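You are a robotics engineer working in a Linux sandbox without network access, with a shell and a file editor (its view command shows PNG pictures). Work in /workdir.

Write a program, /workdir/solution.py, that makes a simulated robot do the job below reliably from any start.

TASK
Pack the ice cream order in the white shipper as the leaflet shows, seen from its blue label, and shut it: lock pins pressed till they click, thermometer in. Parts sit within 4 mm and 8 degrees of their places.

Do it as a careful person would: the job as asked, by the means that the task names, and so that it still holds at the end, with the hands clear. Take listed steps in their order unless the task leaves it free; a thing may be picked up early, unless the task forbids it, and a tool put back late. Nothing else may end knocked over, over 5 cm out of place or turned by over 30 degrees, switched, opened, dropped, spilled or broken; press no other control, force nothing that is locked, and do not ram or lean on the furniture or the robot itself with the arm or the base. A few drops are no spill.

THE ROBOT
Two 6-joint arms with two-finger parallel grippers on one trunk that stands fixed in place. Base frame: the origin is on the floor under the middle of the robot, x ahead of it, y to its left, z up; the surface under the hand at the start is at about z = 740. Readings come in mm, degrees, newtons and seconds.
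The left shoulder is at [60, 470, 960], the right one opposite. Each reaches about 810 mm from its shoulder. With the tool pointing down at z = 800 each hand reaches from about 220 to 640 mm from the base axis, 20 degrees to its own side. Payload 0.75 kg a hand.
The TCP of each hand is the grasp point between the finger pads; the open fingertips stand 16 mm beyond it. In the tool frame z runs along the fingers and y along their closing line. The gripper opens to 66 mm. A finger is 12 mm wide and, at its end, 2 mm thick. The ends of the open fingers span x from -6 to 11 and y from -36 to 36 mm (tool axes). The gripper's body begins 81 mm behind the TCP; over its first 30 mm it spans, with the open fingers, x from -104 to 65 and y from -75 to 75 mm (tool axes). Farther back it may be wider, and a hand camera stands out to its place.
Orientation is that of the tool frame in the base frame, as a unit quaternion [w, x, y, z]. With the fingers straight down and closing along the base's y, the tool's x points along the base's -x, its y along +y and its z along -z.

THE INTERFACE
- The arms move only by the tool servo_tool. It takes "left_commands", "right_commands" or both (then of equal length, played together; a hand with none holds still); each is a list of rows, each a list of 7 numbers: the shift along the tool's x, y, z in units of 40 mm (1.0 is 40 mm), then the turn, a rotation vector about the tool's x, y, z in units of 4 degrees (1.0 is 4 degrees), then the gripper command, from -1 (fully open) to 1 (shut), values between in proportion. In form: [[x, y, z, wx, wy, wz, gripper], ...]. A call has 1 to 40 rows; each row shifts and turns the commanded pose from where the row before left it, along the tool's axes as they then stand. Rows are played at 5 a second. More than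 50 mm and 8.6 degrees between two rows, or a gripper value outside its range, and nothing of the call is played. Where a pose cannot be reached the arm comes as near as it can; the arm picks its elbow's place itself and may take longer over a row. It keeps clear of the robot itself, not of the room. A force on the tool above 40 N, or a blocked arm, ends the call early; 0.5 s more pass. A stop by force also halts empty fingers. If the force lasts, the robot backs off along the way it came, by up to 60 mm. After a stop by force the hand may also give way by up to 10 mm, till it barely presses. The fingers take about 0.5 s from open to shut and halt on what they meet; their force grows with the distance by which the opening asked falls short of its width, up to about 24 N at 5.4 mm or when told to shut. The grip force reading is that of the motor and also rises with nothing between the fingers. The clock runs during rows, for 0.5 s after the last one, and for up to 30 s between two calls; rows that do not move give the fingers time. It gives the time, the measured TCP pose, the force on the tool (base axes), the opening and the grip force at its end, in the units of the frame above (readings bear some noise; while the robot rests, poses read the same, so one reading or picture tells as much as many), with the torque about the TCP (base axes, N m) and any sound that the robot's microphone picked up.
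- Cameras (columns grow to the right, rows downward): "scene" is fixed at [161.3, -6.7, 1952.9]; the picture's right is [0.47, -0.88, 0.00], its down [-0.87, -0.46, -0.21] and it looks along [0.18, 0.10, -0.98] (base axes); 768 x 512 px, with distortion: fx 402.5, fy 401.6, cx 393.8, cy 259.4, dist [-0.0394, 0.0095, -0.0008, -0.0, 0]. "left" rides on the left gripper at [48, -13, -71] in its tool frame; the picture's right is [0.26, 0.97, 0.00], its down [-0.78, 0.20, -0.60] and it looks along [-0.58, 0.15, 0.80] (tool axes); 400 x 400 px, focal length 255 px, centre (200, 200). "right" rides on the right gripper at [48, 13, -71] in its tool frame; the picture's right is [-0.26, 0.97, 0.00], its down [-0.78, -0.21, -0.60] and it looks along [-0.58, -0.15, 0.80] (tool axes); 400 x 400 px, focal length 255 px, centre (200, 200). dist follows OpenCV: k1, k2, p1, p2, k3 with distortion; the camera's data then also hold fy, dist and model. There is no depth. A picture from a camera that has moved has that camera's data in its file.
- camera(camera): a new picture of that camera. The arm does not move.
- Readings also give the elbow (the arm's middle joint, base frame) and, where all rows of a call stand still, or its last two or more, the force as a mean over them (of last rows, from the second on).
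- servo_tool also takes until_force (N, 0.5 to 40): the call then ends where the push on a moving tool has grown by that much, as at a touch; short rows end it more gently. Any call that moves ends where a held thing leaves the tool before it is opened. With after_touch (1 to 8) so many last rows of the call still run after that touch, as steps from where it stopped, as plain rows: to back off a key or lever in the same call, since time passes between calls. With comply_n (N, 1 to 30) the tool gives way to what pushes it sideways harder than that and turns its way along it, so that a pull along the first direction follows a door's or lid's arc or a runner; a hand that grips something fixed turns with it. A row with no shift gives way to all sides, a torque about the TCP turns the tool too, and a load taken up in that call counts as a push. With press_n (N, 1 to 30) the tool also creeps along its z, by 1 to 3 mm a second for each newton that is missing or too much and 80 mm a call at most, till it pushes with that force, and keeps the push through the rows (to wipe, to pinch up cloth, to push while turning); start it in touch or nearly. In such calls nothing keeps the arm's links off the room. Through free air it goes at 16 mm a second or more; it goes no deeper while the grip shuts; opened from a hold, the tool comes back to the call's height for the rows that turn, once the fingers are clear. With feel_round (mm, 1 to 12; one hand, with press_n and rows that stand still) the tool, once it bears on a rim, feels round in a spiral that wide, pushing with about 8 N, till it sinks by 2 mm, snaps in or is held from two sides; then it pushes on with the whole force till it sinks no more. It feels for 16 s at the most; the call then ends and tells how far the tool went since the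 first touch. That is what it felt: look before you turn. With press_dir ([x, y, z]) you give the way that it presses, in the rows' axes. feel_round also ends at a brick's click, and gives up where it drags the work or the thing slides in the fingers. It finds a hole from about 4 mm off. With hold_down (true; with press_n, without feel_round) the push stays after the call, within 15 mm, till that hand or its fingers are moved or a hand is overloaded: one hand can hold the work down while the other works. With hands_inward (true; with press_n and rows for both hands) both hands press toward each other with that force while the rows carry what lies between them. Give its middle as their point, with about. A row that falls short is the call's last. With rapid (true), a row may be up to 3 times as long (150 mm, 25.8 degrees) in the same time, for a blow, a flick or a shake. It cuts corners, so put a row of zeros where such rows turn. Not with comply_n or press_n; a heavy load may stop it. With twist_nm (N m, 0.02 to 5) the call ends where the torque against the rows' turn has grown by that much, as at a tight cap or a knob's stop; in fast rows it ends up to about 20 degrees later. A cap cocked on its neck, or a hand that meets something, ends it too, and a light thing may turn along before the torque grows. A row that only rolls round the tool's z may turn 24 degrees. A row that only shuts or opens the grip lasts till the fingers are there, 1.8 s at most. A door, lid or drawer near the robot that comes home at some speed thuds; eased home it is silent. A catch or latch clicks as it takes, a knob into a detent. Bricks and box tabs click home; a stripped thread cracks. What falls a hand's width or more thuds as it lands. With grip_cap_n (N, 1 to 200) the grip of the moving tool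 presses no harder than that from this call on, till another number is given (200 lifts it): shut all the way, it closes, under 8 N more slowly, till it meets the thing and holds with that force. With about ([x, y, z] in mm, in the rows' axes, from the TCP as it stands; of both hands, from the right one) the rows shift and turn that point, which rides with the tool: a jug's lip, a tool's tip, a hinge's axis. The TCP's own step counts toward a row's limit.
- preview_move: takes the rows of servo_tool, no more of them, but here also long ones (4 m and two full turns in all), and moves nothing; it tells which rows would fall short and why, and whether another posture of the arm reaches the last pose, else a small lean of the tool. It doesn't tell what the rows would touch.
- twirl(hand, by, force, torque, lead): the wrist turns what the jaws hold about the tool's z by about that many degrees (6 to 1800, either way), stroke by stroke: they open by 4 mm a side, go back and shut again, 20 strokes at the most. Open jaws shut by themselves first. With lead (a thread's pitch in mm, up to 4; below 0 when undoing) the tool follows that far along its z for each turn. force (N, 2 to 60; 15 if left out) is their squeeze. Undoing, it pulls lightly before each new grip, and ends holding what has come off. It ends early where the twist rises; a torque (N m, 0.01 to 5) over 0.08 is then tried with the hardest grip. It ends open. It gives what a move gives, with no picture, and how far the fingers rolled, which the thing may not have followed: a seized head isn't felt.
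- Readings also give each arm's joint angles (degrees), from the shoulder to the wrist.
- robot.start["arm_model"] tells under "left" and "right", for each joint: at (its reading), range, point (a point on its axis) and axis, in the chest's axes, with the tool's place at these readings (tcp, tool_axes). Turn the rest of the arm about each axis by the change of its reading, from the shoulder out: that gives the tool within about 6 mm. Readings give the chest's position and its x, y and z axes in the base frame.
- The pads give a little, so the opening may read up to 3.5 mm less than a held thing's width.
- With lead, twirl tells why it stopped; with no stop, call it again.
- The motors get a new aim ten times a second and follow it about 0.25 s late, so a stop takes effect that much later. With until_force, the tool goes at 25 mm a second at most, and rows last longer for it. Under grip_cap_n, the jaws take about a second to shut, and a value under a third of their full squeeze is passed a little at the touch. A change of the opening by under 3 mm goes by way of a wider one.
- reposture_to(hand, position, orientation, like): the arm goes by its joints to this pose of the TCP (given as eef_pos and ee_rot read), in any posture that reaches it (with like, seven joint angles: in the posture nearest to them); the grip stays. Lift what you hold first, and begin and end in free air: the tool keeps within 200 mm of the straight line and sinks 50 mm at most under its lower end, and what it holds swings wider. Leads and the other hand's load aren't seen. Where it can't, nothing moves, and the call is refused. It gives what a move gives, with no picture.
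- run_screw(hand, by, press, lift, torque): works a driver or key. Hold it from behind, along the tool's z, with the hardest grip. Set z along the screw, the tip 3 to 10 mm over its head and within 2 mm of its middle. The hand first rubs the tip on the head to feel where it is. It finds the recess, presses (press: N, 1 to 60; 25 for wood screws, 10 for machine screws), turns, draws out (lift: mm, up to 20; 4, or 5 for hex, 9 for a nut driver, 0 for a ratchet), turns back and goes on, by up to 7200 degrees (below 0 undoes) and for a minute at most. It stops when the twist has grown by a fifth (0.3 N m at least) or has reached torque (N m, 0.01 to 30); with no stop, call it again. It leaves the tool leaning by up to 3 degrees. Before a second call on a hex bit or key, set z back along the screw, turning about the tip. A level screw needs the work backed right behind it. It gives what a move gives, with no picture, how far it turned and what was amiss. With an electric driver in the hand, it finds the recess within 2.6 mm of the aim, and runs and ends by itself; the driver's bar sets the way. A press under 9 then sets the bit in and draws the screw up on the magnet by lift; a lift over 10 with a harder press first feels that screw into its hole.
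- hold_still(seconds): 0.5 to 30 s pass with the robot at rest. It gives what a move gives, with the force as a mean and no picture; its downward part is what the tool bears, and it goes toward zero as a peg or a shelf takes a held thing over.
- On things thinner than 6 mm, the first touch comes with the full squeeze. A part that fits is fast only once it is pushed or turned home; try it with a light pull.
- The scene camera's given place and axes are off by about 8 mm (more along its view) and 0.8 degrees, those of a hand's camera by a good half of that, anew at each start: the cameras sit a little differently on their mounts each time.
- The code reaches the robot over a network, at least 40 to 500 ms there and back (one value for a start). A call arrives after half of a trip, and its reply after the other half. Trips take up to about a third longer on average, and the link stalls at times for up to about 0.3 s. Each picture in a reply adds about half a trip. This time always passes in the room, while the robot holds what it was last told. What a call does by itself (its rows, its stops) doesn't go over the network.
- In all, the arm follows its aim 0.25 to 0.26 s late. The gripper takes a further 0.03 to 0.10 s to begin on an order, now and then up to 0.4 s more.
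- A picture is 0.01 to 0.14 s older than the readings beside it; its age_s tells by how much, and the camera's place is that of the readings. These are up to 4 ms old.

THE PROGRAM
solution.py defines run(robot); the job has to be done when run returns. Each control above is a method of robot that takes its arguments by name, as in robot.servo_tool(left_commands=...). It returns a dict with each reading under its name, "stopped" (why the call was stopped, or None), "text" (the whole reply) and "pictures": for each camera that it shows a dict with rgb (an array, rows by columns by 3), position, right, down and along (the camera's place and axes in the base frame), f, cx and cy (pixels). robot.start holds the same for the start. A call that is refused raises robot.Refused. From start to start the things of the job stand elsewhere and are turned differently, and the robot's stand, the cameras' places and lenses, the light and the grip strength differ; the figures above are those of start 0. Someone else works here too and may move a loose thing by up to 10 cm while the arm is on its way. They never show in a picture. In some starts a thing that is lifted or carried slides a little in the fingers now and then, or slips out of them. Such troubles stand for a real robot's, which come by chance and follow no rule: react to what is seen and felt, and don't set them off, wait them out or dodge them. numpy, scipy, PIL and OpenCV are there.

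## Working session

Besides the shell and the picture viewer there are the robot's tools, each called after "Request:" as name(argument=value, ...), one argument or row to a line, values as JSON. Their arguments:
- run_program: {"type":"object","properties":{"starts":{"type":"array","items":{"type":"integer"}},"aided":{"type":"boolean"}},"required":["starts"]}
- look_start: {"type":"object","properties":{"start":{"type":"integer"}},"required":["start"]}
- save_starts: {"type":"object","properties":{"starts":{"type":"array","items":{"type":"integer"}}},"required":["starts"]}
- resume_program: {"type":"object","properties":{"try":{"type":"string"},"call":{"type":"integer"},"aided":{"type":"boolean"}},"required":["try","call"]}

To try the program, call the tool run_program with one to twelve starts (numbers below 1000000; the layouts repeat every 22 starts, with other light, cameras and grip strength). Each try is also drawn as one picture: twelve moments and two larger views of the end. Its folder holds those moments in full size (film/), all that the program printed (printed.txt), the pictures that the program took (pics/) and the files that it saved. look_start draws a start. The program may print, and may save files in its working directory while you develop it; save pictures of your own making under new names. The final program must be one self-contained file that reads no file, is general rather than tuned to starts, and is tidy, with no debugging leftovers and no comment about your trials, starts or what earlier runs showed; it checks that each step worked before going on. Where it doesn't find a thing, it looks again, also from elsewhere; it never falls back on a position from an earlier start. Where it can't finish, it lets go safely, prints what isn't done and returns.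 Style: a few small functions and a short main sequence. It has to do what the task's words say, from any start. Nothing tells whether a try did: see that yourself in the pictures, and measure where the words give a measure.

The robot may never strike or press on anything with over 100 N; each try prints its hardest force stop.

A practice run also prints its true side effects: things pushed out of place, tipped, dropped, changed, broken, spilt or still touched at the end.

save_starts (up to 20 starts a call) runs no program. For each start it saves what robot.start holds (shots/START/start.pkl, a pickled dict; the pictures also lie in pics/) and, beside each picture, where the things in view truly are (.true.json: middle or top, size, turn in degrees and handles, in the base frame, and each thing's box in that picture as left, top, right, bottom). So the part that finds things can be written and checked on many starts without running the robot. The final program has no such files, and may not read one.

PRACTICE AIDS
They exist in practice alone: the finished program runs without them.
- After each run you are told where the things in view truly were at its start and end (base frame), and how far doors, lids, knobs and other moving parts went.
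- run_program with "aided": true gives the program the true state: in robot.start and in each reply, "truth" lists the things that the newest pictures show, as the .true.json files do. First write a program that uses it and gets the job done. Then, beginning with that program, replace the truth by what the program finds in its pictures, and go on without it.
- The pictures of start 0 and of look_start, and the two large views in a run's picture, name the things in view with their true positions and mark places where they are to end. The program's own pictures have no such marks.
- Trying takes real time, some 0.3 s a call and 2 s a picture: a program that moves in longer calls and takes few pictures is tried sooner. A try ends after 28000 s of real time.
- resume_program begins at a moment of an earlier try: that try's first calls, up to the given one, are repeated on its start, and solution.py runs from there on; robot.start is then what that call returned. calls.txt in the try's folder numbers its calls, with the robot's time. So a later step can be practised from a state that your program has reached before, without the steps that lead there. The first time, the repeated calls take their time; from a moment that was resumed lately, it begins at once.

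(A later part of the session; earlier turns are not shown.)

```bash
cd /workdir && wc -l src/* && cat build.sh
```

```text
  118 src/a_geometry.py
  214 src/b_shapes.py
   63 src/c_kinds.py
   84 src/d_belief.py
  256 src/e_vision.py
  151 src/f_arm.py
  131 src/g_world.py
  122 src/h_moves.py
  170 src/i_find.py
   81 src/j_plan.py
  210 src/k_skills.py
  110 src/l_drag.py
   57 src/z_main.py
 1767 total
#!/bin/bash
# ./build.sh        -> solution.py with development hooks (notes.txt, d/ snapshots)
# ./build.sh final  -> clean solution.py (lines ending in #D dropped)
cd /workdir
if [ "$1" = final ]; then cat src/*.py | grep -v '#D$' > solution.py; else cat src/*.py dev/hooks.py > solution.py; echo "RESUME = '$1'" >> solution.py; fi
python -c "import ast;ast.parse(open('solution.py').read())" && wc -l solution.py
```

```bash
cd /workdir && cat src/a_geometry.py src/b_shapes.py src/c_kinds.py
```

```text
"""Packs the ice cream order into the shipper and shuts it.

One Kalman filter holds the errors of both arms and all cameras and the pose of every thing.
It is fed by fitting the things' known edges to the pictures. Each part is fetched, measured
in the hand, set into its seat and checked there. Lengths are in mm and angles in degrees.
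"""
import itertools
from dataclasses import dataclass, field

import cv2
import numpy as np
from numpy.linalg import inv, norm
from scipy.spatial import cKDTree
from scipy.spatial.transform import Rotation

# ---------------------------------------------------------------- geometry

X, Y, Z = range(3)
BOTH = (1, -1)
TABLE = 740.0
RANDOM = np.random.default_rng(0)


class Trouble(Exception):
    """A step did not work out."""


def at(x=0.0, y=0.0, z=0.0):
    """The pose, or poses, of a shift."""
    shift = np.stack(np.broadcast_arrays(x, y, z), -1)
    pose = np.zeros(shift.shape[:-1] + (4, 4)) + np.eye(4)
    pose[..., :3, 3] = shift
    return pose


def about(axis, angle):
    """The pose, or poses, of a turn about a coordinate axis."""
    angle, i, j = np.radians(angle), (axis + 1) % 3, (axis + 2) % 3
    pose = np.zeros(np.shape(angle) + (4, 4)) + np.eye(4)
    pose[..., i, i] = pose[..., j, j] = np.cos(angle)
    pose[..., j, i], pose[..., i, j] = np.sin(angle), -np.sin(angle)
    return pose


def to_pose(step):
    """The pose of a shift and a rotation vector."""
    pose = at(*step[:3])
    pose[:3, :3] = cv2.Rodrigues(np.radians(step[3:]))[0]
    return pose


def to_step(pose):
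    turn = Rotation.from_matrix(pose[..., :3, :3]).as_rotvec(degrees=True)
    return np.concatenate([pose[..., :3, 3], turn], -1)


def carry(pose, points):
    """Points given in a frame, or in each of many frames, as seen from outside it."""
    moved = np.asarray(points, float) @ np.swapaxes(pose[..., :3, :3], -1, -2)
    return moved + (pose[..., None, :3, 3] if np.ndim(points) > 1 else pose[..., :3, 3])


def unit(vectors):
    return vectors / np.maximum(norm(vectors, axis=-1, keepdims=True), 1e-9)


def between(start, end, stride, swing=4.0):
    """Poses along the straight way after start, up to and with end."""
    step = to_step(inv(start) @ end)
    count = int(max(norm(step[:3]) / stride, norm(step[3:]) / swing)) + 1
    return np.array([start @ to_pose(step * (k + 1) / count) for k in range(count)])


def grid(*axes):
    """All combinations of the values, one in each row."""
    return np.stack(np.meshgrid(*axes, indexing="ij"), -1).reshape(-1, len(axes)).astype(float)


# ---------------------------------------------------------------- the arms' kinematics

SHOULDER = np.array([60.0, 470.0, 960.0])
ELBOW, FOREARM, HAND = np.array([59.55, 0.0, 300.0]), 300.0, 199.7
JOINT_AXES = (Z, Y, Y, Z, Y, Z)
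JOINT_LOW = np.array([-170, -90, 25, -150, 10, -172])
JOINT_HIGH = np.array([170, 68, 165, 150, 123, 172])


def link_frames(side, joints):
    """The frame after each joint; the last is the tool's. side is 1 on the left, else -1."""
    q = np.moveaxis(np.asarray(joints, float), -1, 0)
    steps = (at(*SHOULDER * [1, side, 1]) @ about(Z, -side * q[0]), about(Y, q[1]),
             at(*ELBOW) @ about(Y, q[2]), about(Z, -side * q[3]),
             at(z=FOREARM) @ about(Y, q[4]), about(Z, -side * q[5]) @ at(z=HAND))
    return list(itertools.accumulate(steps, np.matmul))


def tool_pose(side, joints):
    return link_frames(side, joints)[-1]


def solve_joints(side, poses):
    """Joint angles for tool poses, elbow up; NaN where a pose is too far."""
    wrist = carry(poses, [0, 0, -HAND]) - SHOULDER * [1, side, 1]
    x, y, z = np.moveaxis(wrist, -1, 0)
    span, upper = norm(wrist, axis=-1), norm(ELBOW)
    with np.errstate(invalid="ignore"):
        rise = np.arccos((upper ** 2 + span ** 2 - FOREARM ** 2) / (2 * upper * span))
        bend = np.arccos((span ** 2 - upper ** 2 - FOREARM ** 2) / (2 * upper * FOREARM))
    crank = np.arctan2(ELBOW[X], ELBOW[Z])
    waist, shoulder, elbow = np.degrees(
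        [np.arctan2(y, x), np.arctan2(np.hypot(x, y), z) - rise - crank, bend + crank])
    rest = about(Y, -shoulder - elbow) @ about(Z, -waist) @ poses
    roll, pitch, spin = np.degrees([np.arctan2(rest[..., Y, Z], rest[..., X, Z]),
                                    np.arccos(np.clip(rest[..., Z, Z], -1, 1)),
                                    np.arctan2(rest[..., Z, Y], -rest[..., Z, X])])
    return np.stack([-side * waist, shoulder, elbow, -side * roll, pitch, -side * spin], -1)


# ---------------------------------------------------------------- shapes

class Solid:
    """A convex body between two rings of corners, the lower one first."""

    def __init__(self, low, high, colour=None):
        low, high = np.array(low, float), np.array(high, float)
        self.corners, self.colour = np.vstack([low, high]), colour
        ring = range(len(low))
        self.faces = [np.array([low[i - 1], low[i], high[i], high[i - 1]]) for i in ring]
        self.faces += [low, high]
        anchors = np.array([face[0] for face in self.faces])
        normals = unit(np.array([np.cross(f[1] - f[0], f[2] - f[1]) for f in self.faces]))
        normals *= np.sign(((anchors - self.corners.mean(0)) * normals).sum(1))[:, None]
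        self.planes = np.c_[normals, -(normals * anchors).sum(1)]
        self.edges = [(low[i - 1], low[i], normals[i], normals[-2]) for i in ring]
        self.edges += [(high[i - 1], high[i], normals[i], normals[-1]) for i in ring]
        self.edges += [(low[i], high[i], normals[i], normals[(i + 1) % len(low)]) for i in ring]

    def skin(self, count):
        """Random points of the surface with their normals, and the area each stands for."""
        parts = np.array([(face[0], a - face[0], b - face[0], plane[:3])
                          for face, plane in zip(self.faces, self.planes)
                          for a, b in zip(face[1:], face[2:])])
        areas = norm(np.cross(parts[:, 1], parts[:, 2]), axis=1) / 2
        parts = parts[RANDOM.choice(len(parts), count, p=areas / areas.sum())]
        a, b = np.sort(RANDOM.random((2, count, 1)), 0)
        return parts[:, 0] + a * parts[:, 1] + (b - a) * parts[:, 2], parts[:, 3], areas.sum() / count


def block(x0, x1, y0, y1, z0, z1, colour=None, bevel=0.0):
    (x0, x1), (y0, y1) = sorted((x0, x1)), sorted((y0, y1))
    return Solid(*([(x0 + b, y0 + b, z), (x1 - b, y0 + b, z), (x1 - b, y1 - b, z), (x0 + b, y1 - b, z)]
                   for z, b in ((z0, 0), (z1, bevel))), colour)


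def circle(x, y, z, radius, count=24):
    return carry(at(x, y, z) @ about(Z, np.arange(count) * 360 / count), [radius * 1.005, 0, 0])


def drum(z0, z1, r0, r1, colour=None, x=0, y=0):
    return Solid(circle(x, y, z0, r0), circle(x, y, z1, r1), colour)


def lines(*points, facing=(0, 0, 1)):
    """Edges drawn on a surface."""
    return [(a, b, facing, facing) for a, b in zip(points, points[1:])]


def hole(x, y, z, radius):
    ring = circle(x, y, z, radius)
    return lines(*ring, ring[0])


class Shape:
    """Convex solids and drawn edges, with points spread along the edges and over the skin."""

    def __init__(self, solids, marks=(), outlined=True):
        self.solids = solids
        self.planes = np.vstack([solid.planes for solid in solids]).astype(np.float32)
        self.firsts = np.cumsum([0] + [len(solid.planes) for solid in solids[:-1]])
        self.corners = np.vstack([solid.corners for solid in solids])
        self.low, self.high = self.corners.min(0), self.corners.max(0)
        self.middle = (self.low + self.high) / 2
        self.bulk = max((solid.corners for solid in solids), key=lambda corners: np.ptp(corners, 0).prod()).mean(0)
        self.radius = norm(self.corners - self.middle, axis=1).max()
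        self._spread_edges([edge for solid in solids for edge in solid.edges if outlined], list(marks))
        self._spread_skin()

    def _spread_edges(self, edges, marks):
        drawn = np.arange(len(edges) + len(marks)) >= len(edges)
        edges = np.array(edges + marks, float)
        lengths = norm(edges[:, 1] - edges[:, 0], axis=1)
        counts = np.ceil(lengths / np.clip(self.radius / 40, 1.5, 3)).astype(int)
        along = np.concatenate([(np.arange(n) + 0.5) / n for n in counts])[:, None]
        start, end, one, other = np.moveaxis(np.repeat(edges, counts, 0), 1, 0)
        points, drawn = start + (end - start) * along, np.repeat(drawn, counts)
        left, right, ahead = (self.distance(points + 0.05 * way) < 0
                              for way in (one - other, other - one, one + other))
        sharp = drawn | ((one * other).sum(1) < 0.8)
        real = drawn | ~ahead & ((left == right) | ~sharp)
        self.points, self.tangents = points[real], unit(end - start)[real]
        self.sides, self.sharp = np.stack([one, other], 1)[real], sharp[real]
        self.lengths = np.repeat(lengths / counts, counts)[real]
        self.ranks = np.arange(real.sum()) * 0.618034 % 1

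    def _spread_skin(self):
        parts = [(point, normal, solid.colour or "", area) for solid in self.solids
                 for points, normals, area in [solid.skin(400)]
                 for point, normal, free in zip(points, normals, self.distance(points + normals / 10))
                 if free > 0]
        points, normals, colours, areas = map(np.array, zip(*parts))
        order = np.argsort(RANDOM.exponential(size=len(areas)) / areas)
        chosen = np.concatenate([order[colours[order] == colour][:160] for colour in np.unique(colours)])
        self.skin, self.skin_normals, self.skin_colours = points[chosen], normals[chosen], colours[chosen]

    def distance(self, points):
        """How far points lie outside, at the least; below zero inside."""
        beyond = points @ self.planes[:, :3].T + self.planes[:, 3]
        return np.maximum.reduceat(beyond, self.firsts, -1).min(-1)

    def hides(self, eye, points, margin):
        """Which points the shape, grown by the margin, hides from the eye."""
        hidden = np.zeros(len(points), bool)
        rays, centre = points - eye, self.middle - eye
        near = centre @ centre - (unit(rays) @ centre) ** 2 < (self.radius + 3) ** 2
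        if near.any():
            slope = rays[near].astype(np.float32) @ self.planes[:, :3].T + np.float32(1e-6)
            cut = (margin - self.planes @ np.r_[eye, 1]).astype(np.float32) / slope
            enter = np.maximum.reduceat(np.where(slope < 0, cut, 0), self.firsts, 1)
            leave = np.minimum.reduceat(np.where(slope > 0, cut, 1), self.firsts, 1)
            hidden[near] = (enter < leave).any(1)
        return hidden


def shipper_shape():
    solids = [block(-150, 150, -117, 117, 0, 18, "white"), block(-80, 80, -117.1, -117, 28, 68)]
    marks = []
    for s in BOTH:
        solids += [block(132 * s, 150 * s, -117, 117, 18, 85, "white"),
                   block(-132, 132, 99 * s, 117 * s, 18, 85, "white"),
                   block(99 * s, 111 * s, -78, 78, 18, 46, "white"),
                   block(-99, 99, 66 * s, 78 * s, 18, 46, "white"),
                   block(150 * s, 188 * s, -20, 20, 68, 85, "blue")]
        marks += hole(169 * s, 0, 85, 4.25)
        for t in BOTH:
            solids += [block(77 * s, 132 * s, 78 * t, 99 * t, 18, 92, "white"),
                       block(77 * s, 132 * s, 78 * t, 99 * t, 92, 97, "white", bevel=3.3)]
            marks += lines((99 * s, 2.6 * t, 20), (99 * s, 2.6 * t, 43), facing=(-s, 0, 0))
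            for x in (30.4 * t, 35.6 * t):
                marks += lines((x, 66 * s, 20), (x, 66 * s, 43), facing=(0, -s, 0))
    return Shape(solids, marks)


LABEL = Shape([block(-80, 80, -118.5, -118, 28, 68, "blue")])


def lid_shape():
    solids = [block(-150, 150, -117, 117, 0, 36, "white"), block(-45, 45, -22, 22, 36, 56, "blue")]
    solids += [block(150 * s, 188 * s, -20, 20, 0, 12, "blue") for s in BOTH]
    return Shape(solids, hole(0, 0, 56, 3.5) + hole(169, 0, 12, 5.6) + hole(-169, 0, 12, 5.6))


def tray_solids(x0, x1, y0, y1, wall=3.5):
    return [block(x0, x1, y0, y1, 0, 8, "dark"),
            block(x0, x0 + wall, y0, y1, 8, 16.3), block(x1 - wall, x1, y0, y1, 8, 16.3),
            block(x0 + wall, x1 - wall, y0, y0 + wall, 8, 16.3),
            block(x0 + wall, x1 - wall, y1 - wall, y1, 8, 16.3)]


RACK_SLOTS = [at(-20, 22, 8), at(-98, -20, 8), at(58, -20, 8)]
PIN_SOCKETS = [(106, 23, 36), (151, -19, 36)]
DIAL_SOCKET = (-152, 25, 54)
TRAY_SLOTS = [at(83.3, y, 8) for y in (75, 25, -25, -75)]


def rack_shape():
    solids, marks = tray_solids(-180, 180, -47.5, 47.5), []
    for slot, half in zip(RACK_SLOTS, (60, 50, 50)):
        x, y = slot[:2, 3]
        solids += [block(x - half, x + half, y + 2.5 * s, y + 6.3 * s, 8, 17) for s in BOTH]
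    for x, y, top in PIN_SOCKETS + [DIAL_SOCKET]:
        solids.append(drum(8, top, 8, 8, x=x, y=y))
        marks += hole(x, y, top, 3.1 if top == DIAL_SOCKET[Z] else 4.2)
    return Shape(solids, marks)


def divider_shape(half, slots, slotted):
    """A card with slots that run through the given range of heights."""
    cuts = [-half] + [x + 2.6 * s for x in slots for s in (-1, 1)] + [half]
    whole = (20, 40) if slotted[0] == 0 else (0, 20)
    return Shape([block(-half, half, -2, 2, *whole, "card")]
                 + [block(a, b, -2, 2, *slotted, "card") for a, b in zip(cuts[::2], cuts[1::2])])


FINGERTIP = np.array([3.65, 0.0, 15.9])


def finger_ring(s, back, width):
    """A finger's cross-section, so far back from its tip, in the tool's frame."""
    far, near = -1.31 - 0.359 * back, 8.62 + 0.204 * back
    inner, outer = s * (width / 2 - 0.05 + 0.1 * back), s * (width / 2 + 1.53 + 0.435 * back)
    return [(x, y, FINGERTIP[Z] - back) for x, y in ((far, inner), (near, inner), (near, outer), (far, outer))]


def fingers_shape(width):
    """Both fingers with the edges that their own camera sees."""
    solids, marks = [], []
    for s in BOTH:
        tip = finger_ring(s, 0, width)
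        solids.append(Solid(finger_ring(s, 55, width), tip, "dark"))
        marks += lines(finger_ring(s, 55, width)[0], tip[0], tip[1], facing=(1, 0, 0))
        marks += lines(tip[2], finger_ring(s, 40, width)[2], facing=(1, 0, 0))
    return Shape(solids, marks, outlined=False)


def finger_points(width):
    rings = np.array([finger_ring(s, back, width) for s in BOTH for back in (0, 3, 7, 12, 18, 26, 36, 48, 64, 85)])
    return np.vstack([*rings, rings[:, :2].mean(1), rings[:, 2:].mean(1)])


def joined(parts):
    """One shape made of several, each given with its pose."""
    return Shape([Solid(*np.split(carry(pose, solid.corners), 2), solid.colour)
                  for shape, pose in parts for solid in shape.solids])


FINGERS = {s: Shape([Solid(finger_ring(s, 80, 0), finger_ring(s, 0, 0))]) for s in BOTH}
PALM = Shape([block(-104, 65, -75, 75, -135, -81)])
PALM_POINTS = np.vstack([grid(np.linspace(-104, 65, 8), np.linspace(-75, 75, 7), [-81]), grid([52], [-15, 15], [-69])])
LINKS = {1: Shape([block(-35, 85, -50, 50, 0, 335)]), 2: Shape([block(-35, 35, -45, 45, -30, 330)]),
         4: Shape([block(-35, 35, -40, 40, -30, 70)])}


# ---------------------------------------------------------------- kinds of things

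@dataclass
class Grasp:
    """The tool's pose in a thing's frame, the width held, the opening to come with, and a cost."""
    pose: np.ndarray
    width: float
    opening: float
    cost: float


def grasps(spot, beyond, width, opening, leans, yaws=(0,), cost=0.0):
    """Grasps from above whose fingertips reach a little beyond a spot, at several leans."""
    return [Grasp(at(*spot) @ about(Z, yaw) @ about(Y, 180 - lean) @ at(*[0, 0, beyond] - FINGERTIP),
                  width, opening, cost) for lean in leans for yaw in yaws]


@dataclass(eq=False)
class Kind:
    """spins are the turns that leave it the same; stances are the ways it can rest on a surface."""
    shape: Shape
    spins: tuple = (0,)
    grasps: list = field(default_factory=list)
    stances: tuple = (np.eye(4),)
    sockets: tuple = ()
    trust: float = 0.7


ROUND = tuple(range(0, 360, 15))
LEANS = (-50, -40, -30, -20, -10, 0, 10, 20, 30, 40, 45, 50)
ALL_LEANS = (-140, -135, -130, -90, -45, *LEANS, 90, 130, 135, 140, 180)


def cup_kind(colour):
    return Kind(Shape([drum(0, 44, 22.5, 26, colour), drum(44, 52, 27, 27, colour)]), ROUND,
                grasps((0, 0, 46), 7, 54, 66, LEANS), (np.eye(4), at(-26, 0, 22.4) @ about(Y, 84.2)))


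def divider_kind(shape, hold, sockets):
    return Kind(shape, (0, 180), grasps((hold, 0, 30), 8, 4, 20, LEANS[3:10]), sockets=sockets)


SHIPPER = Kind(shipper_shape(), grasps=[
    grasp for s in BOTH for grasp in grasps((0, 108 * s, 72), 10, 18, 44, LEANS[4:9], yaws=(0, 180))
    + grasps((141 * s, 48, 72), 10, 18, 44, LEANS[4:9], yaws=(90, 270))
    + grasps((141 * s, -48, 72), 10, 18, 44, LEANS[4:9], yaws=(90, 270))])
LID = Kind(lid_shape(), (0, 180), grasps((0, 0, 47), 6, 44, 66, LEANS[3:9]))
RACK = Kind(rack_shape(), trust=0.1)
TRAY = Kind(Shape(tray_solids(-166.5, 166.5, -111.7, 111.7)), trust=0.05)
LONG = divider_kind(divider_shape(104, (-33, 33), (20, 40)), 0, RACK_SLOTS[:1])
SHORT = divider_kind(divider_shape(71, (0,), (0, 20)), -26, RACK_SLOTS[1:])
CUPS = {"strawberry": cup_kind("pink"), "chocolate": cup_kind("brown"), "pistachio": cup_kind("green")}
BRICK = Kind(Shape([block(-74.6, 74.6, -8.6, 8.6, 0.4, 81.6, "ice")]), (0, 180),
             [grasp for x in (0, -15, -30, -45) for grasp in grasps((x, 0, 76), 6, 18, 40, LEANS[3:], cost=x * x / 250)])
PIN = Kind(Shape([drum(0, 26, 3.6, 3.6, "red"), drum(26, 47, 10, 10, "red")]), ROUND,
           grasps((0, 0, 37), 5, 20, 44, ALL_LEANS),
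           (np.eye(4), at(-36, 0, 10) @ about(Y, 90), at(z=47) @ about(Y, 180)),
           tuple(at(x, y, top - 26) for x, y, top in PIN_SOCKETS))
THERMOMETER = Kind(Shape([drum(0, 45, 2.5, 2.5), drum(45, 59.5, 19, 19)]), ROUND,
                   grasps((0, 0, 52), 5, 38, 58, ALL_LEANS),
                   (at(-52, 0, 19) @ about(Y, 90), at(z=59.5) @ about(Y, 180)), (at(*DIAL_SOCKET) @ at(z=-45),))
```

```bash
cd /workdir && cat src/d_belief.py src/e_vision.py
```

```text
# ---------------------------------------------------------------- what is believed

class Belief:
    """The mean and covariance of everything uncertain."""

    def __init__(self):
        self.mean, self.cov = np.zeros(0), np.zeros((0, 0))

    def add(self, sigmas):
        slot = slice(len(self.mean), len(self.mean) + len(sigmas))
        self.mean, self.cov = np.pad(self.mean, (0, len(sigmas))), np.pad(self.cov, (0, len(sigmas)))
        self.reset(slot, sigmas)
        return slot

    def reset(self, slot, sigmas):
        self.mean[slot] = self.cov[slot] = self.cov[:, slot] = 0
        self.widen(slot, sigmas)

    def widen(self, slot, sigmas, axes=np.eye(6)):
        self.cov[slot, slot] += axes @ np.diag(np.square(sigmas) + 1e-6) @ axes.T

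    def root(self, used):
        """A matrix that turns unit noise into likely changes, as far as they touch the used entries."""
        return np.linalg.solve(np.linalg.cholesky(self.cov[np.ix_(used, used)]), self.cov[used]).T


def turning(pose, axis):
    """The twist, about the base's origin, of a degree's turn about an axis of the pose."""
    (x, y, z), (a, b, c) = pose[:3, 3], np.radians(pose[:3, axis])
    return np.array([y * c - z * b, z * a - x * c, x * b - y * a, a, b, c])


class Body:
    """A frame with an uncertain pose that rides on its parent, if it has one."""

    def __init__(self, belief, parent=None, local=np.eye(4), sigmas=(0,) * 6):
        self.belief, self.parent, self.base = belief, parent, local
        self.slot = belief.add(sigmas)

    @property
    def local(self):
        return self.base @ to_pose(self.belief.mean[self.slot])

    @property
    def pose(self):
        return self.parent.pose @ self.local if self.parent else self.local

    def twists(self):
        """How each entry of the belief moves this body."""
        twists = self.parent.twists() if self.parent else np.zeros((6, len(self.belief.mean)))
        pose, own = self.pose, twists[:, self.slot]
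        own[:3, :3], own[:, 3:] = pose[:3, :3], np.transpose([turning(pose, axis) for axis in (X, Y, Z)])
        return twists

    def put(self, pose, parent=None):
        """Forgets what was known and believes this pose in the base frame."""
        self.parent, self.base = parent, inv(parent.pose) @ pose if parent else pose
        self.belief.reset(self.slot, np.zeros(6))

    def doubt(self, sigmas, frame):
        """Grows less sure of the pose, along and about the axes of the frame."""
        frame, axes = inv(self.pose) @ frame, np.zeros((6, 6))
        axes[:3, :3] = axes[3:, 3:] = frame[:3, :3]
        axes[:3, 3:] = np.transpose([turning(frame, axis)[:3] for axis in (X, Y, Z)])
        self.belief.widen(self.slot, sigmas, axes)


class Thing(Body):
    """A body that can be seen."""

    def __init__(self, belief, name, kind):
        super().__init__(belief)
        self.name, self.kind, self.shape = name, kind, kind.shape
        self.found, self.clicked, self.home = False, False, None

    @property
    def middle(self):
        return carry(self.pose, self.shape.middle)

    def loosen(self, shift, turn, tip=0.0):
        """Allows that the thing has slid and turned on its support, and has tipped."""
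        self.doubt([shift, shift, tip / 2, tip, tip, turn], at(*self.middle))


# ---------------------------------------------------------------- seeing

COLOURS = {  # hue, leeway of hue, least and most saturation, least and most brightness
    "white": (0, 999, -1, 0.28, 0.42, 2), "dark": (0, 999, -1, 0.3, -1, 0.55),
    "blue": (218, 14, 0.35, 2, 0.1, 2), "ice": (200, 12, 0.3, 2, 0.2, 2),
    "card": (30, 9, 0.45, 2, 0.1, 2), "pink": (340, 17, 0.18, 0.68, 0.25, 2),
    "brown": (16, 9, 0.35, 2, 0.08, 0.75), "green": (100, 30, 0.25, 2, 0.1, 2),
    "red": (0, 9, 0.55, 2, 0.2, 2)}
WAYS = 8


def within(values, low, high, soft):
    return np.clip(np.minimum(values - low, high - values) / soft + 0.5, 0, 1)


class View:
    """A picture freed of distortion, with maps of its edges and colours and of what the arms cover."""

    def __init__(self, picture, camera, screens):
        f = picture["f"]
        self.lens = np.array([[f, 0, picture["cx"] - 0.5], [0, picture.get("fy", f), picture["cy"] - 0.5], [0, 0, 1]])
        rgb = np.ascontiguousarray(picture["rgb"], np.float32)
        if "dist" in picture:
            rgb = cv2.undistort(rgb, self.lens, np.array(picture["dist"], float))
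        self.image, self.size = cv2.GaussianBlur(rgb, (0, 0), 0.6), np.array(rgb.shape[1::-1])
        self.camera, self.pose, self.matches, self._cues = camera, camera.pose, {}, {}
        covered = np.pad(np.zeros(self.size[::-1] - 2, np.uint8), 1, constant_values=1)
        for shape, pose in screens:
            self.paint(covered, shape, pose)
        self.clear = cv2.dilate(covered, np.ones((7, 7), np.uint8)) == 0

    def project(self, points):
        seen = carry(inv(self.pose), points) @ self.lens.T
        return seen[..., :2] / np.maximum(seen[..., 2:], 1e-3)

    def paint(self, canvas, shape, pose):
        """Fills the shape's silhouette."""
        for solid in shape.solids:
            corners = carry(inv(self.pose) @ pose, solid.corners)
            front, back = corners[corners[:, Z] >= 3], corners[corners[:, Z] < 3]
            cuts = [a + (b - a) * (a[Z] - 3) / (a[Z] - b[Z]) for a in front for b in back]
            if len(front):
                spots = self.project(carry(self.pose, np.vstack([front, *cuts])))
                cv2.fillConvexPoly(canvas, cv2.convexHull(spots.round().astype(np.int32)), 1)

    def pixels(self, spots):
        u, v = np.moveaxis(np.clip(spots + 0.5, 0, self.size - 1).astype(np.int32), -1, 0)
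        return v, u

    def cues(self, reach):
        """Maps that tell whether an edge of each direction, or each colour, is within reach."""
        if reach not in self._cues:
            if reach < 0:
                self._cues[reach] = np.array([*self._edge_maps(), *self._colour_maps()]) * self.clear
            else:
                disc = cv2.getStructuringElement(cv2.MORPH_ELLIPSE, (2 * reach + 1,) * 2)
                self._cues[reach] = np.array([cv2.GaussianBlur(cv2.dilate(layer, disc), (0, 0), reach / 2 + 0.6)
                                              for layer in self.cues(-1)]) * self.clear
                self._cues[reach][:WAYS] -= self._cues[reach][:WAYS].mean(0) * 0.4
        return self._cues[reach]

    def discount(self, parts):
        """Takes out of the cues what the known shapes explain."""
        self._cues = {}
        cues, explained = self.cues(-1), np.zeros((WAYS, *self.clear.shape), np.uint8)
        for shape, pose in parts:
            marks, inside = Marks(self, shape, pose, [], 3000), np.zeros_like(explained[0])
            spots = self.pixels(self.project(carry(pose, marks.points[:marks.count])))
            for turn in (-1, 0, 1):
                explained[((marks.layers[:marks.count] + turn) % WAYS, *spots)] = 1
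            self.paint(inside, shape, pose)
            inside = self.clear & (inside > 0)
            if inside.any():
                cues[WAYS:, inside] *= 1 - np.median(cues[WAYS:, inside], 1, keepdims=True)
        cues[:WAYS] *= [1 - 0.7 * cv2.dilate(layer, np.ones((5, 5), np.uint8)) for layer in explained]

    def _edge_maps(self):
        gx, gy = (cv2.Sobel(self.image, -1, *way) / 8 for way in ((1, 0), (0, 1)))
        xx, xy, yy = (np.einsum("ijk,ijk->ij", a, b) for a, b in ((gx, gx), (gx, gy), (gy, gy)))
        for angle in np.arange(WAYS) * np.pi / WAYS:
            c, s = float(np.cos(angle)), float(np.sin(angle))
            share = (c * c * xx + 2 * c * s * xy + s * s * yy) / (xx + yy + 12)
            yield share * share * share

    def _colour_maps(self):
        hue, saturation, value = cv2.split(cv2.cvtColor(self.image / 255, cv2.COLOR_RGB2HSV))
        for middle, leeway, s0, s1, v0, v1 in COLOURS.values():
            off = abs(hue - middle)
            yield (within(np.minimum(off, 360 - off), -99, leeway, 5)
                   * within(saturation, s0, s1, 0.1) * within(value, v0, v1, 0.1))

    def rate(self, spots, marks, reach):
        """How well the marks would suit the picture at these spots, or at each set of spots."""
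        return self.cues(reach)[(marks.layers, *self.pixels(spots))] @ marks.weights

    def nearest_edges(self, spots, normals, reach):
        """The way along each normal to the likeliest edge, and how distinct that is."""
        steps = np.arange(-reach - 1.5, reach + 1.6, 0.5)
        probes = spots[:, None] + normals[:, None] * steps[:, None]
        aside = normals[:, None, ::-1] * [1.5, -1.5]
        profile = sum(cv2.remap(self.image, (probes + k * aside).astype(np.float32), None, cv2.INTER_LINEAR,
                                borderMode=cv2.BORDER_REPLICATE) for k in (-1, 0, 1)) / 3
        rise = norm(profile[:, 2:] - profile[:, :-2], axis=2)
        before, here, after, steps = rise[:, :-2], rise[:, 1:-1], rise[:, 2:], steps[2:-2]
        merit = ((here > before) & (here >= after) & (here > 3.5)) * np.sqrt(np.minimum(here, 40))
        best = np.arange(len(spots)), (merit * np.exp(-np.square(steps / reach))).argmax(1)
        before, here, after = before[best], here[best], after[best]
        fine = np.clip(0.25 * (before - after) / np.minimum(before - 2 * here + after, -1e-6), -0.5, 0.5)
        return steps[best[1]] + fine, (merit[best] > 0) * np.minimum(here / 20, 1)


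class Marks:
    """Points of a shape that a view should show: first points on edges, then coloured ones."""

    def __init__(self, view, shape, pose, screens=None, most=400):
        eye = carry(inv(pose), view.pose[:3, 3])
        facing = ((eye - shape.points)[:, None] * shape.sides).sum(2) > 0
        edge = np.flatnonzero(np.where(shape.sharp, facing.any(1), facing[:, 0] != facing[:, 1]))
        points = carry(pose, shape.points[edge])
        along = view.project(points + shape.tangents[edge] @ pose[:3, :3].T) - view.project(points)
        need = shape.ranks[edge] / np.minimum(norm(along, axis=1) * shape.lengths[edge] / 3 + 1e-9, 1)
        keep = np.argsort(need)[:(need < 1).sum()]
        keep = keep[self._shown(view, shape, pose, shape.points[edge[keep]], screens)]
        spots, normals, keep = view.project(points[keep]), unit(along[keep])[:, ::-1] * [1, -1], keep[:most]
        self.count, self.normals = len(keep), normals[:most]
        one, other = cKDTree(spots).query_pairs(4.5, output_type="ndarray").T
        rivals = ((abs((normals[one] * normals[other]).sum(1)) > 0.9)
                  & (abs((normals[one] * (spots[one] - spots[other])).sum(1)) > 1))
        self.crowded = np.isin(np.arange(self.count), np.r_[one[rivals], other[rivals]])
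        skin = np.flatnonzero((((eye - shape.skin) * shape.skin_normals).sum(1) > 0) & (shape.skin_colours != ""))
        skin = skin[self._shown(view, shape, pose, shape.skin[skin], screens)]
        patches = [skin[shape.skin_colours[skin] == colour][:20] for colour in COLOURS]
        sizes = np.array([len(patch) for patch in patches])
        ways = np.round(np.arctan2(*self.normals.T[::-1]) / np.pi * WAYS).astype(int) % WAYS
        self.points = np.vstack([shape.points[edge[keep]], shape.skin[np.concatenate(patches)]])
        self.layers = np.r_[ways, np.repeat(WAYS + np.arange(len(COLOURS)), sizes)]
        rarity = np.bincount(ways, minlength=WAYS)[ways] ** -0.5
        self.weights = np.r_[rarity / rarity.sum(), 1 / (np.repeat(sizes, sizes) * (sizes > 0).sum())]

    @staticmethod
    def _shown(view, shape, pose, points, screens):
        shown = np.ones(len(points), bool)
        if screens is not None:
            shown = view.clear[view.pixels(view.project(carry(pose, points)))]
        for screen, place, margin in [(shape, pose, -0.15)] + [(*other, 0.4) for other in screens or ()]:
            if shown.any():
                back = inv(place)
                shown[shown] = ~screen.hides(carry(back, view.pose[:3, 3]), carry(back @ pose, points[shown]), margin)
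        return shown


def pixel_slopes(view, points):
    """How the points' pixels move with each entry of a twist."""
    seen = carry(inv(view.pose), points)
    slopes = (np.eye(2, 3) - (seen[:, :2] / seen[:, 2:])[..., None] * [0, 0, 1]) @ view.pose[:3, :3].T
    slopes *= view.lens[0, 0] / seen[:, Z, None, None]
    return np.concatenate([slopes, np.cross(points[:, None], slopes)], 2)


def likeliest_change(view, marks, spots, slopes):
    """Searches, from coarse to fine, the change (in sigmas) that lays the marks on the picture."""
    _, sizes, ways = np.linalg.svd(slopes.reshape(2 * len(spots), -1), full_matrices=False)
    sizes /= np.sqrt(len(spots))
    if sizes[0] < 0.6:
        return np.zeros(slopes.shape[-1])
    ways, sizes = ways[sizes > 0.2], sizes[sizes > 0.2]
    moves = (slopes @ ways.T).reshape(-1, len(sizes)).T
    reaches = [reach for reach in (5, 2) if sizes[0] > reach] + [0, 0]
    count = int(np.clip(4 * np.prod(np.maximum(1, 5 * sizes / (reaches[0] + 2))), 300, 20000))
    tries = RANDOM.normal(0, 1.3, (count, len(sizes)))
    for reach in reaches:
        scores = view.rate(spots + (tries @ moves).reshape(len(tries), -1, 2), marks, reach)
        best = tries[np.argsort(0.004 * np.square(tries).sum(1) - scores)[:30]]
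        jitter = RANDOM.normal(0, np.minimum(0.7, (reach + 1) / 2 / sizes), (20 + 10 * reach, *best.shape))
        tries = np.vstack([best, *(best + jitter)])
    return best[0] @ ways


def fit(view, thing, screens, least):
    """Lays the thing's edges on the picture and, if enough of them match, learns from that.

    Gives the share of the edges that match, or None if too little of the thing is in view.
    """
    belief, prior = thing.belief, thing.belief.mean

    def assume(mean):
        belief.mean = mean
        view.pose = view.camera.pose
        return thing.pose

    marks = Marks(view, thing.shape, assume(prior), screens, 120)
    if marks.count < 12:
        return None
    twists = thing.twists() - view.camera.twists()
    root = belief.root(np.flatnonzero(abs(twists).sum(0) > 1e-6))
    twists = twists @ root
    points = carry(thing.pose, marks.points)
    change = likeliest_change(view, marks, view.project(points), pixel_slopes(view, points) @ twists)
    marks = Marks(view, thing.shape, assume(prior + root @ change), screens)
    share = None
    for reach in (3, 2, 1.5, 1.5) * (marks.count >= 12):
        points = carry(assume(prior + root @ change), marks.points[:marks.count])
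        offsets, distinct = view.nearest_edges(view.project(points), marks.normals, reach)
        slopes = np.einsum("ij,ijk->ik", marks.normals, pixel_slopes(view, points)) @ twists
        wanted, trust = offsets + slopes @ change, thing.kind.trust * np.where(marks.crowded, 0.15, 1)
        for _ in range(4):
            weights = trust * distinct / (1 + np.square((wanted - slopes @ change) * 3 / reach))
            sureness = np.eye(len(change)) + slopes.T * weights @ slopes
            change = np.linalg.solve(sureness, slopes.T @ (weights * wanted))
        share = np.mean((abs(wanted - slopes @ change) < 0.9) & (distinct > 0))
    if share is not None and share >= least:
        belief.cov += root @ (inv(sureness) - np.eye(len(change))) @ root.T
        prior = prior + root @ change
    assume(prior)
    return share


def colour_share(view, shape, pose, screens):
    """How much of the shape shows its own colour."""
    marks = Marks(view, shape, pose, screens)
    spots = view.pixels(view.project(carry(pose, marks.points[marks.count:])))
    shares = view.cues(-1)[(marks.layers[marks.count:], *spots)]
    return shares.sum() / max(len(shares), 8) if any(shape.skin_colours) else 1.0


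def rate_poses(views, shape, poses, reach):
    """How well a shape suits the pictures at each of many similar poses."""
    total, seen = np.zeros(len(poses)), np.zeros(len(poses))
    typical = poses[len(poses) // 2]
    for view in views:
        if view.clear[view.pixels(view.project(carry(poses, shape.middle)))].any():
            marks = Marks(view, shape, typical, most=50 if reach else 120)
            spots = view.project(carry(poses, marks.points))
            total += view.rate(spots, marks, reach) / marks.weights.sum()
            seen += view.clear[view.pixels(spots[:, ::4])].mean(1)
    return total / (seen + 0.5)


def hunt(views, shape, groups):
    """The best few poses, best first, as (rating, pose), refined from groups of similar poses."""
    def best_of(poses, reach):
        ratings = rate_poses(views, shape, poses, reach)
        return ratings.max(), poses[ratings.argmax()]

    def nearby(pose, stride):
        x, y, yaw = RANDOM.normal(0, stride, (3, 300))
        middle = at(*carry(pose, shape.middle))
        return at(x, y) @ middle @ about(Z, yaw * 50 / shape.radius) @ inv(middle) @ pose

    finds = [best_of(poses, 5) for poses in groups if len(poses)]
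    for reach, stride, count in ((2, 3 + shape.radius / 25, 40), (0, 3, 12), (0, 1, 6)):
        finds.sort(key=lambda find: -find[0])
        finds = [best_of(nearby(pose, stride), reach) for _, pose in finds[:count]]
    return sorted(finds, key=lambda find: -find[0])
```

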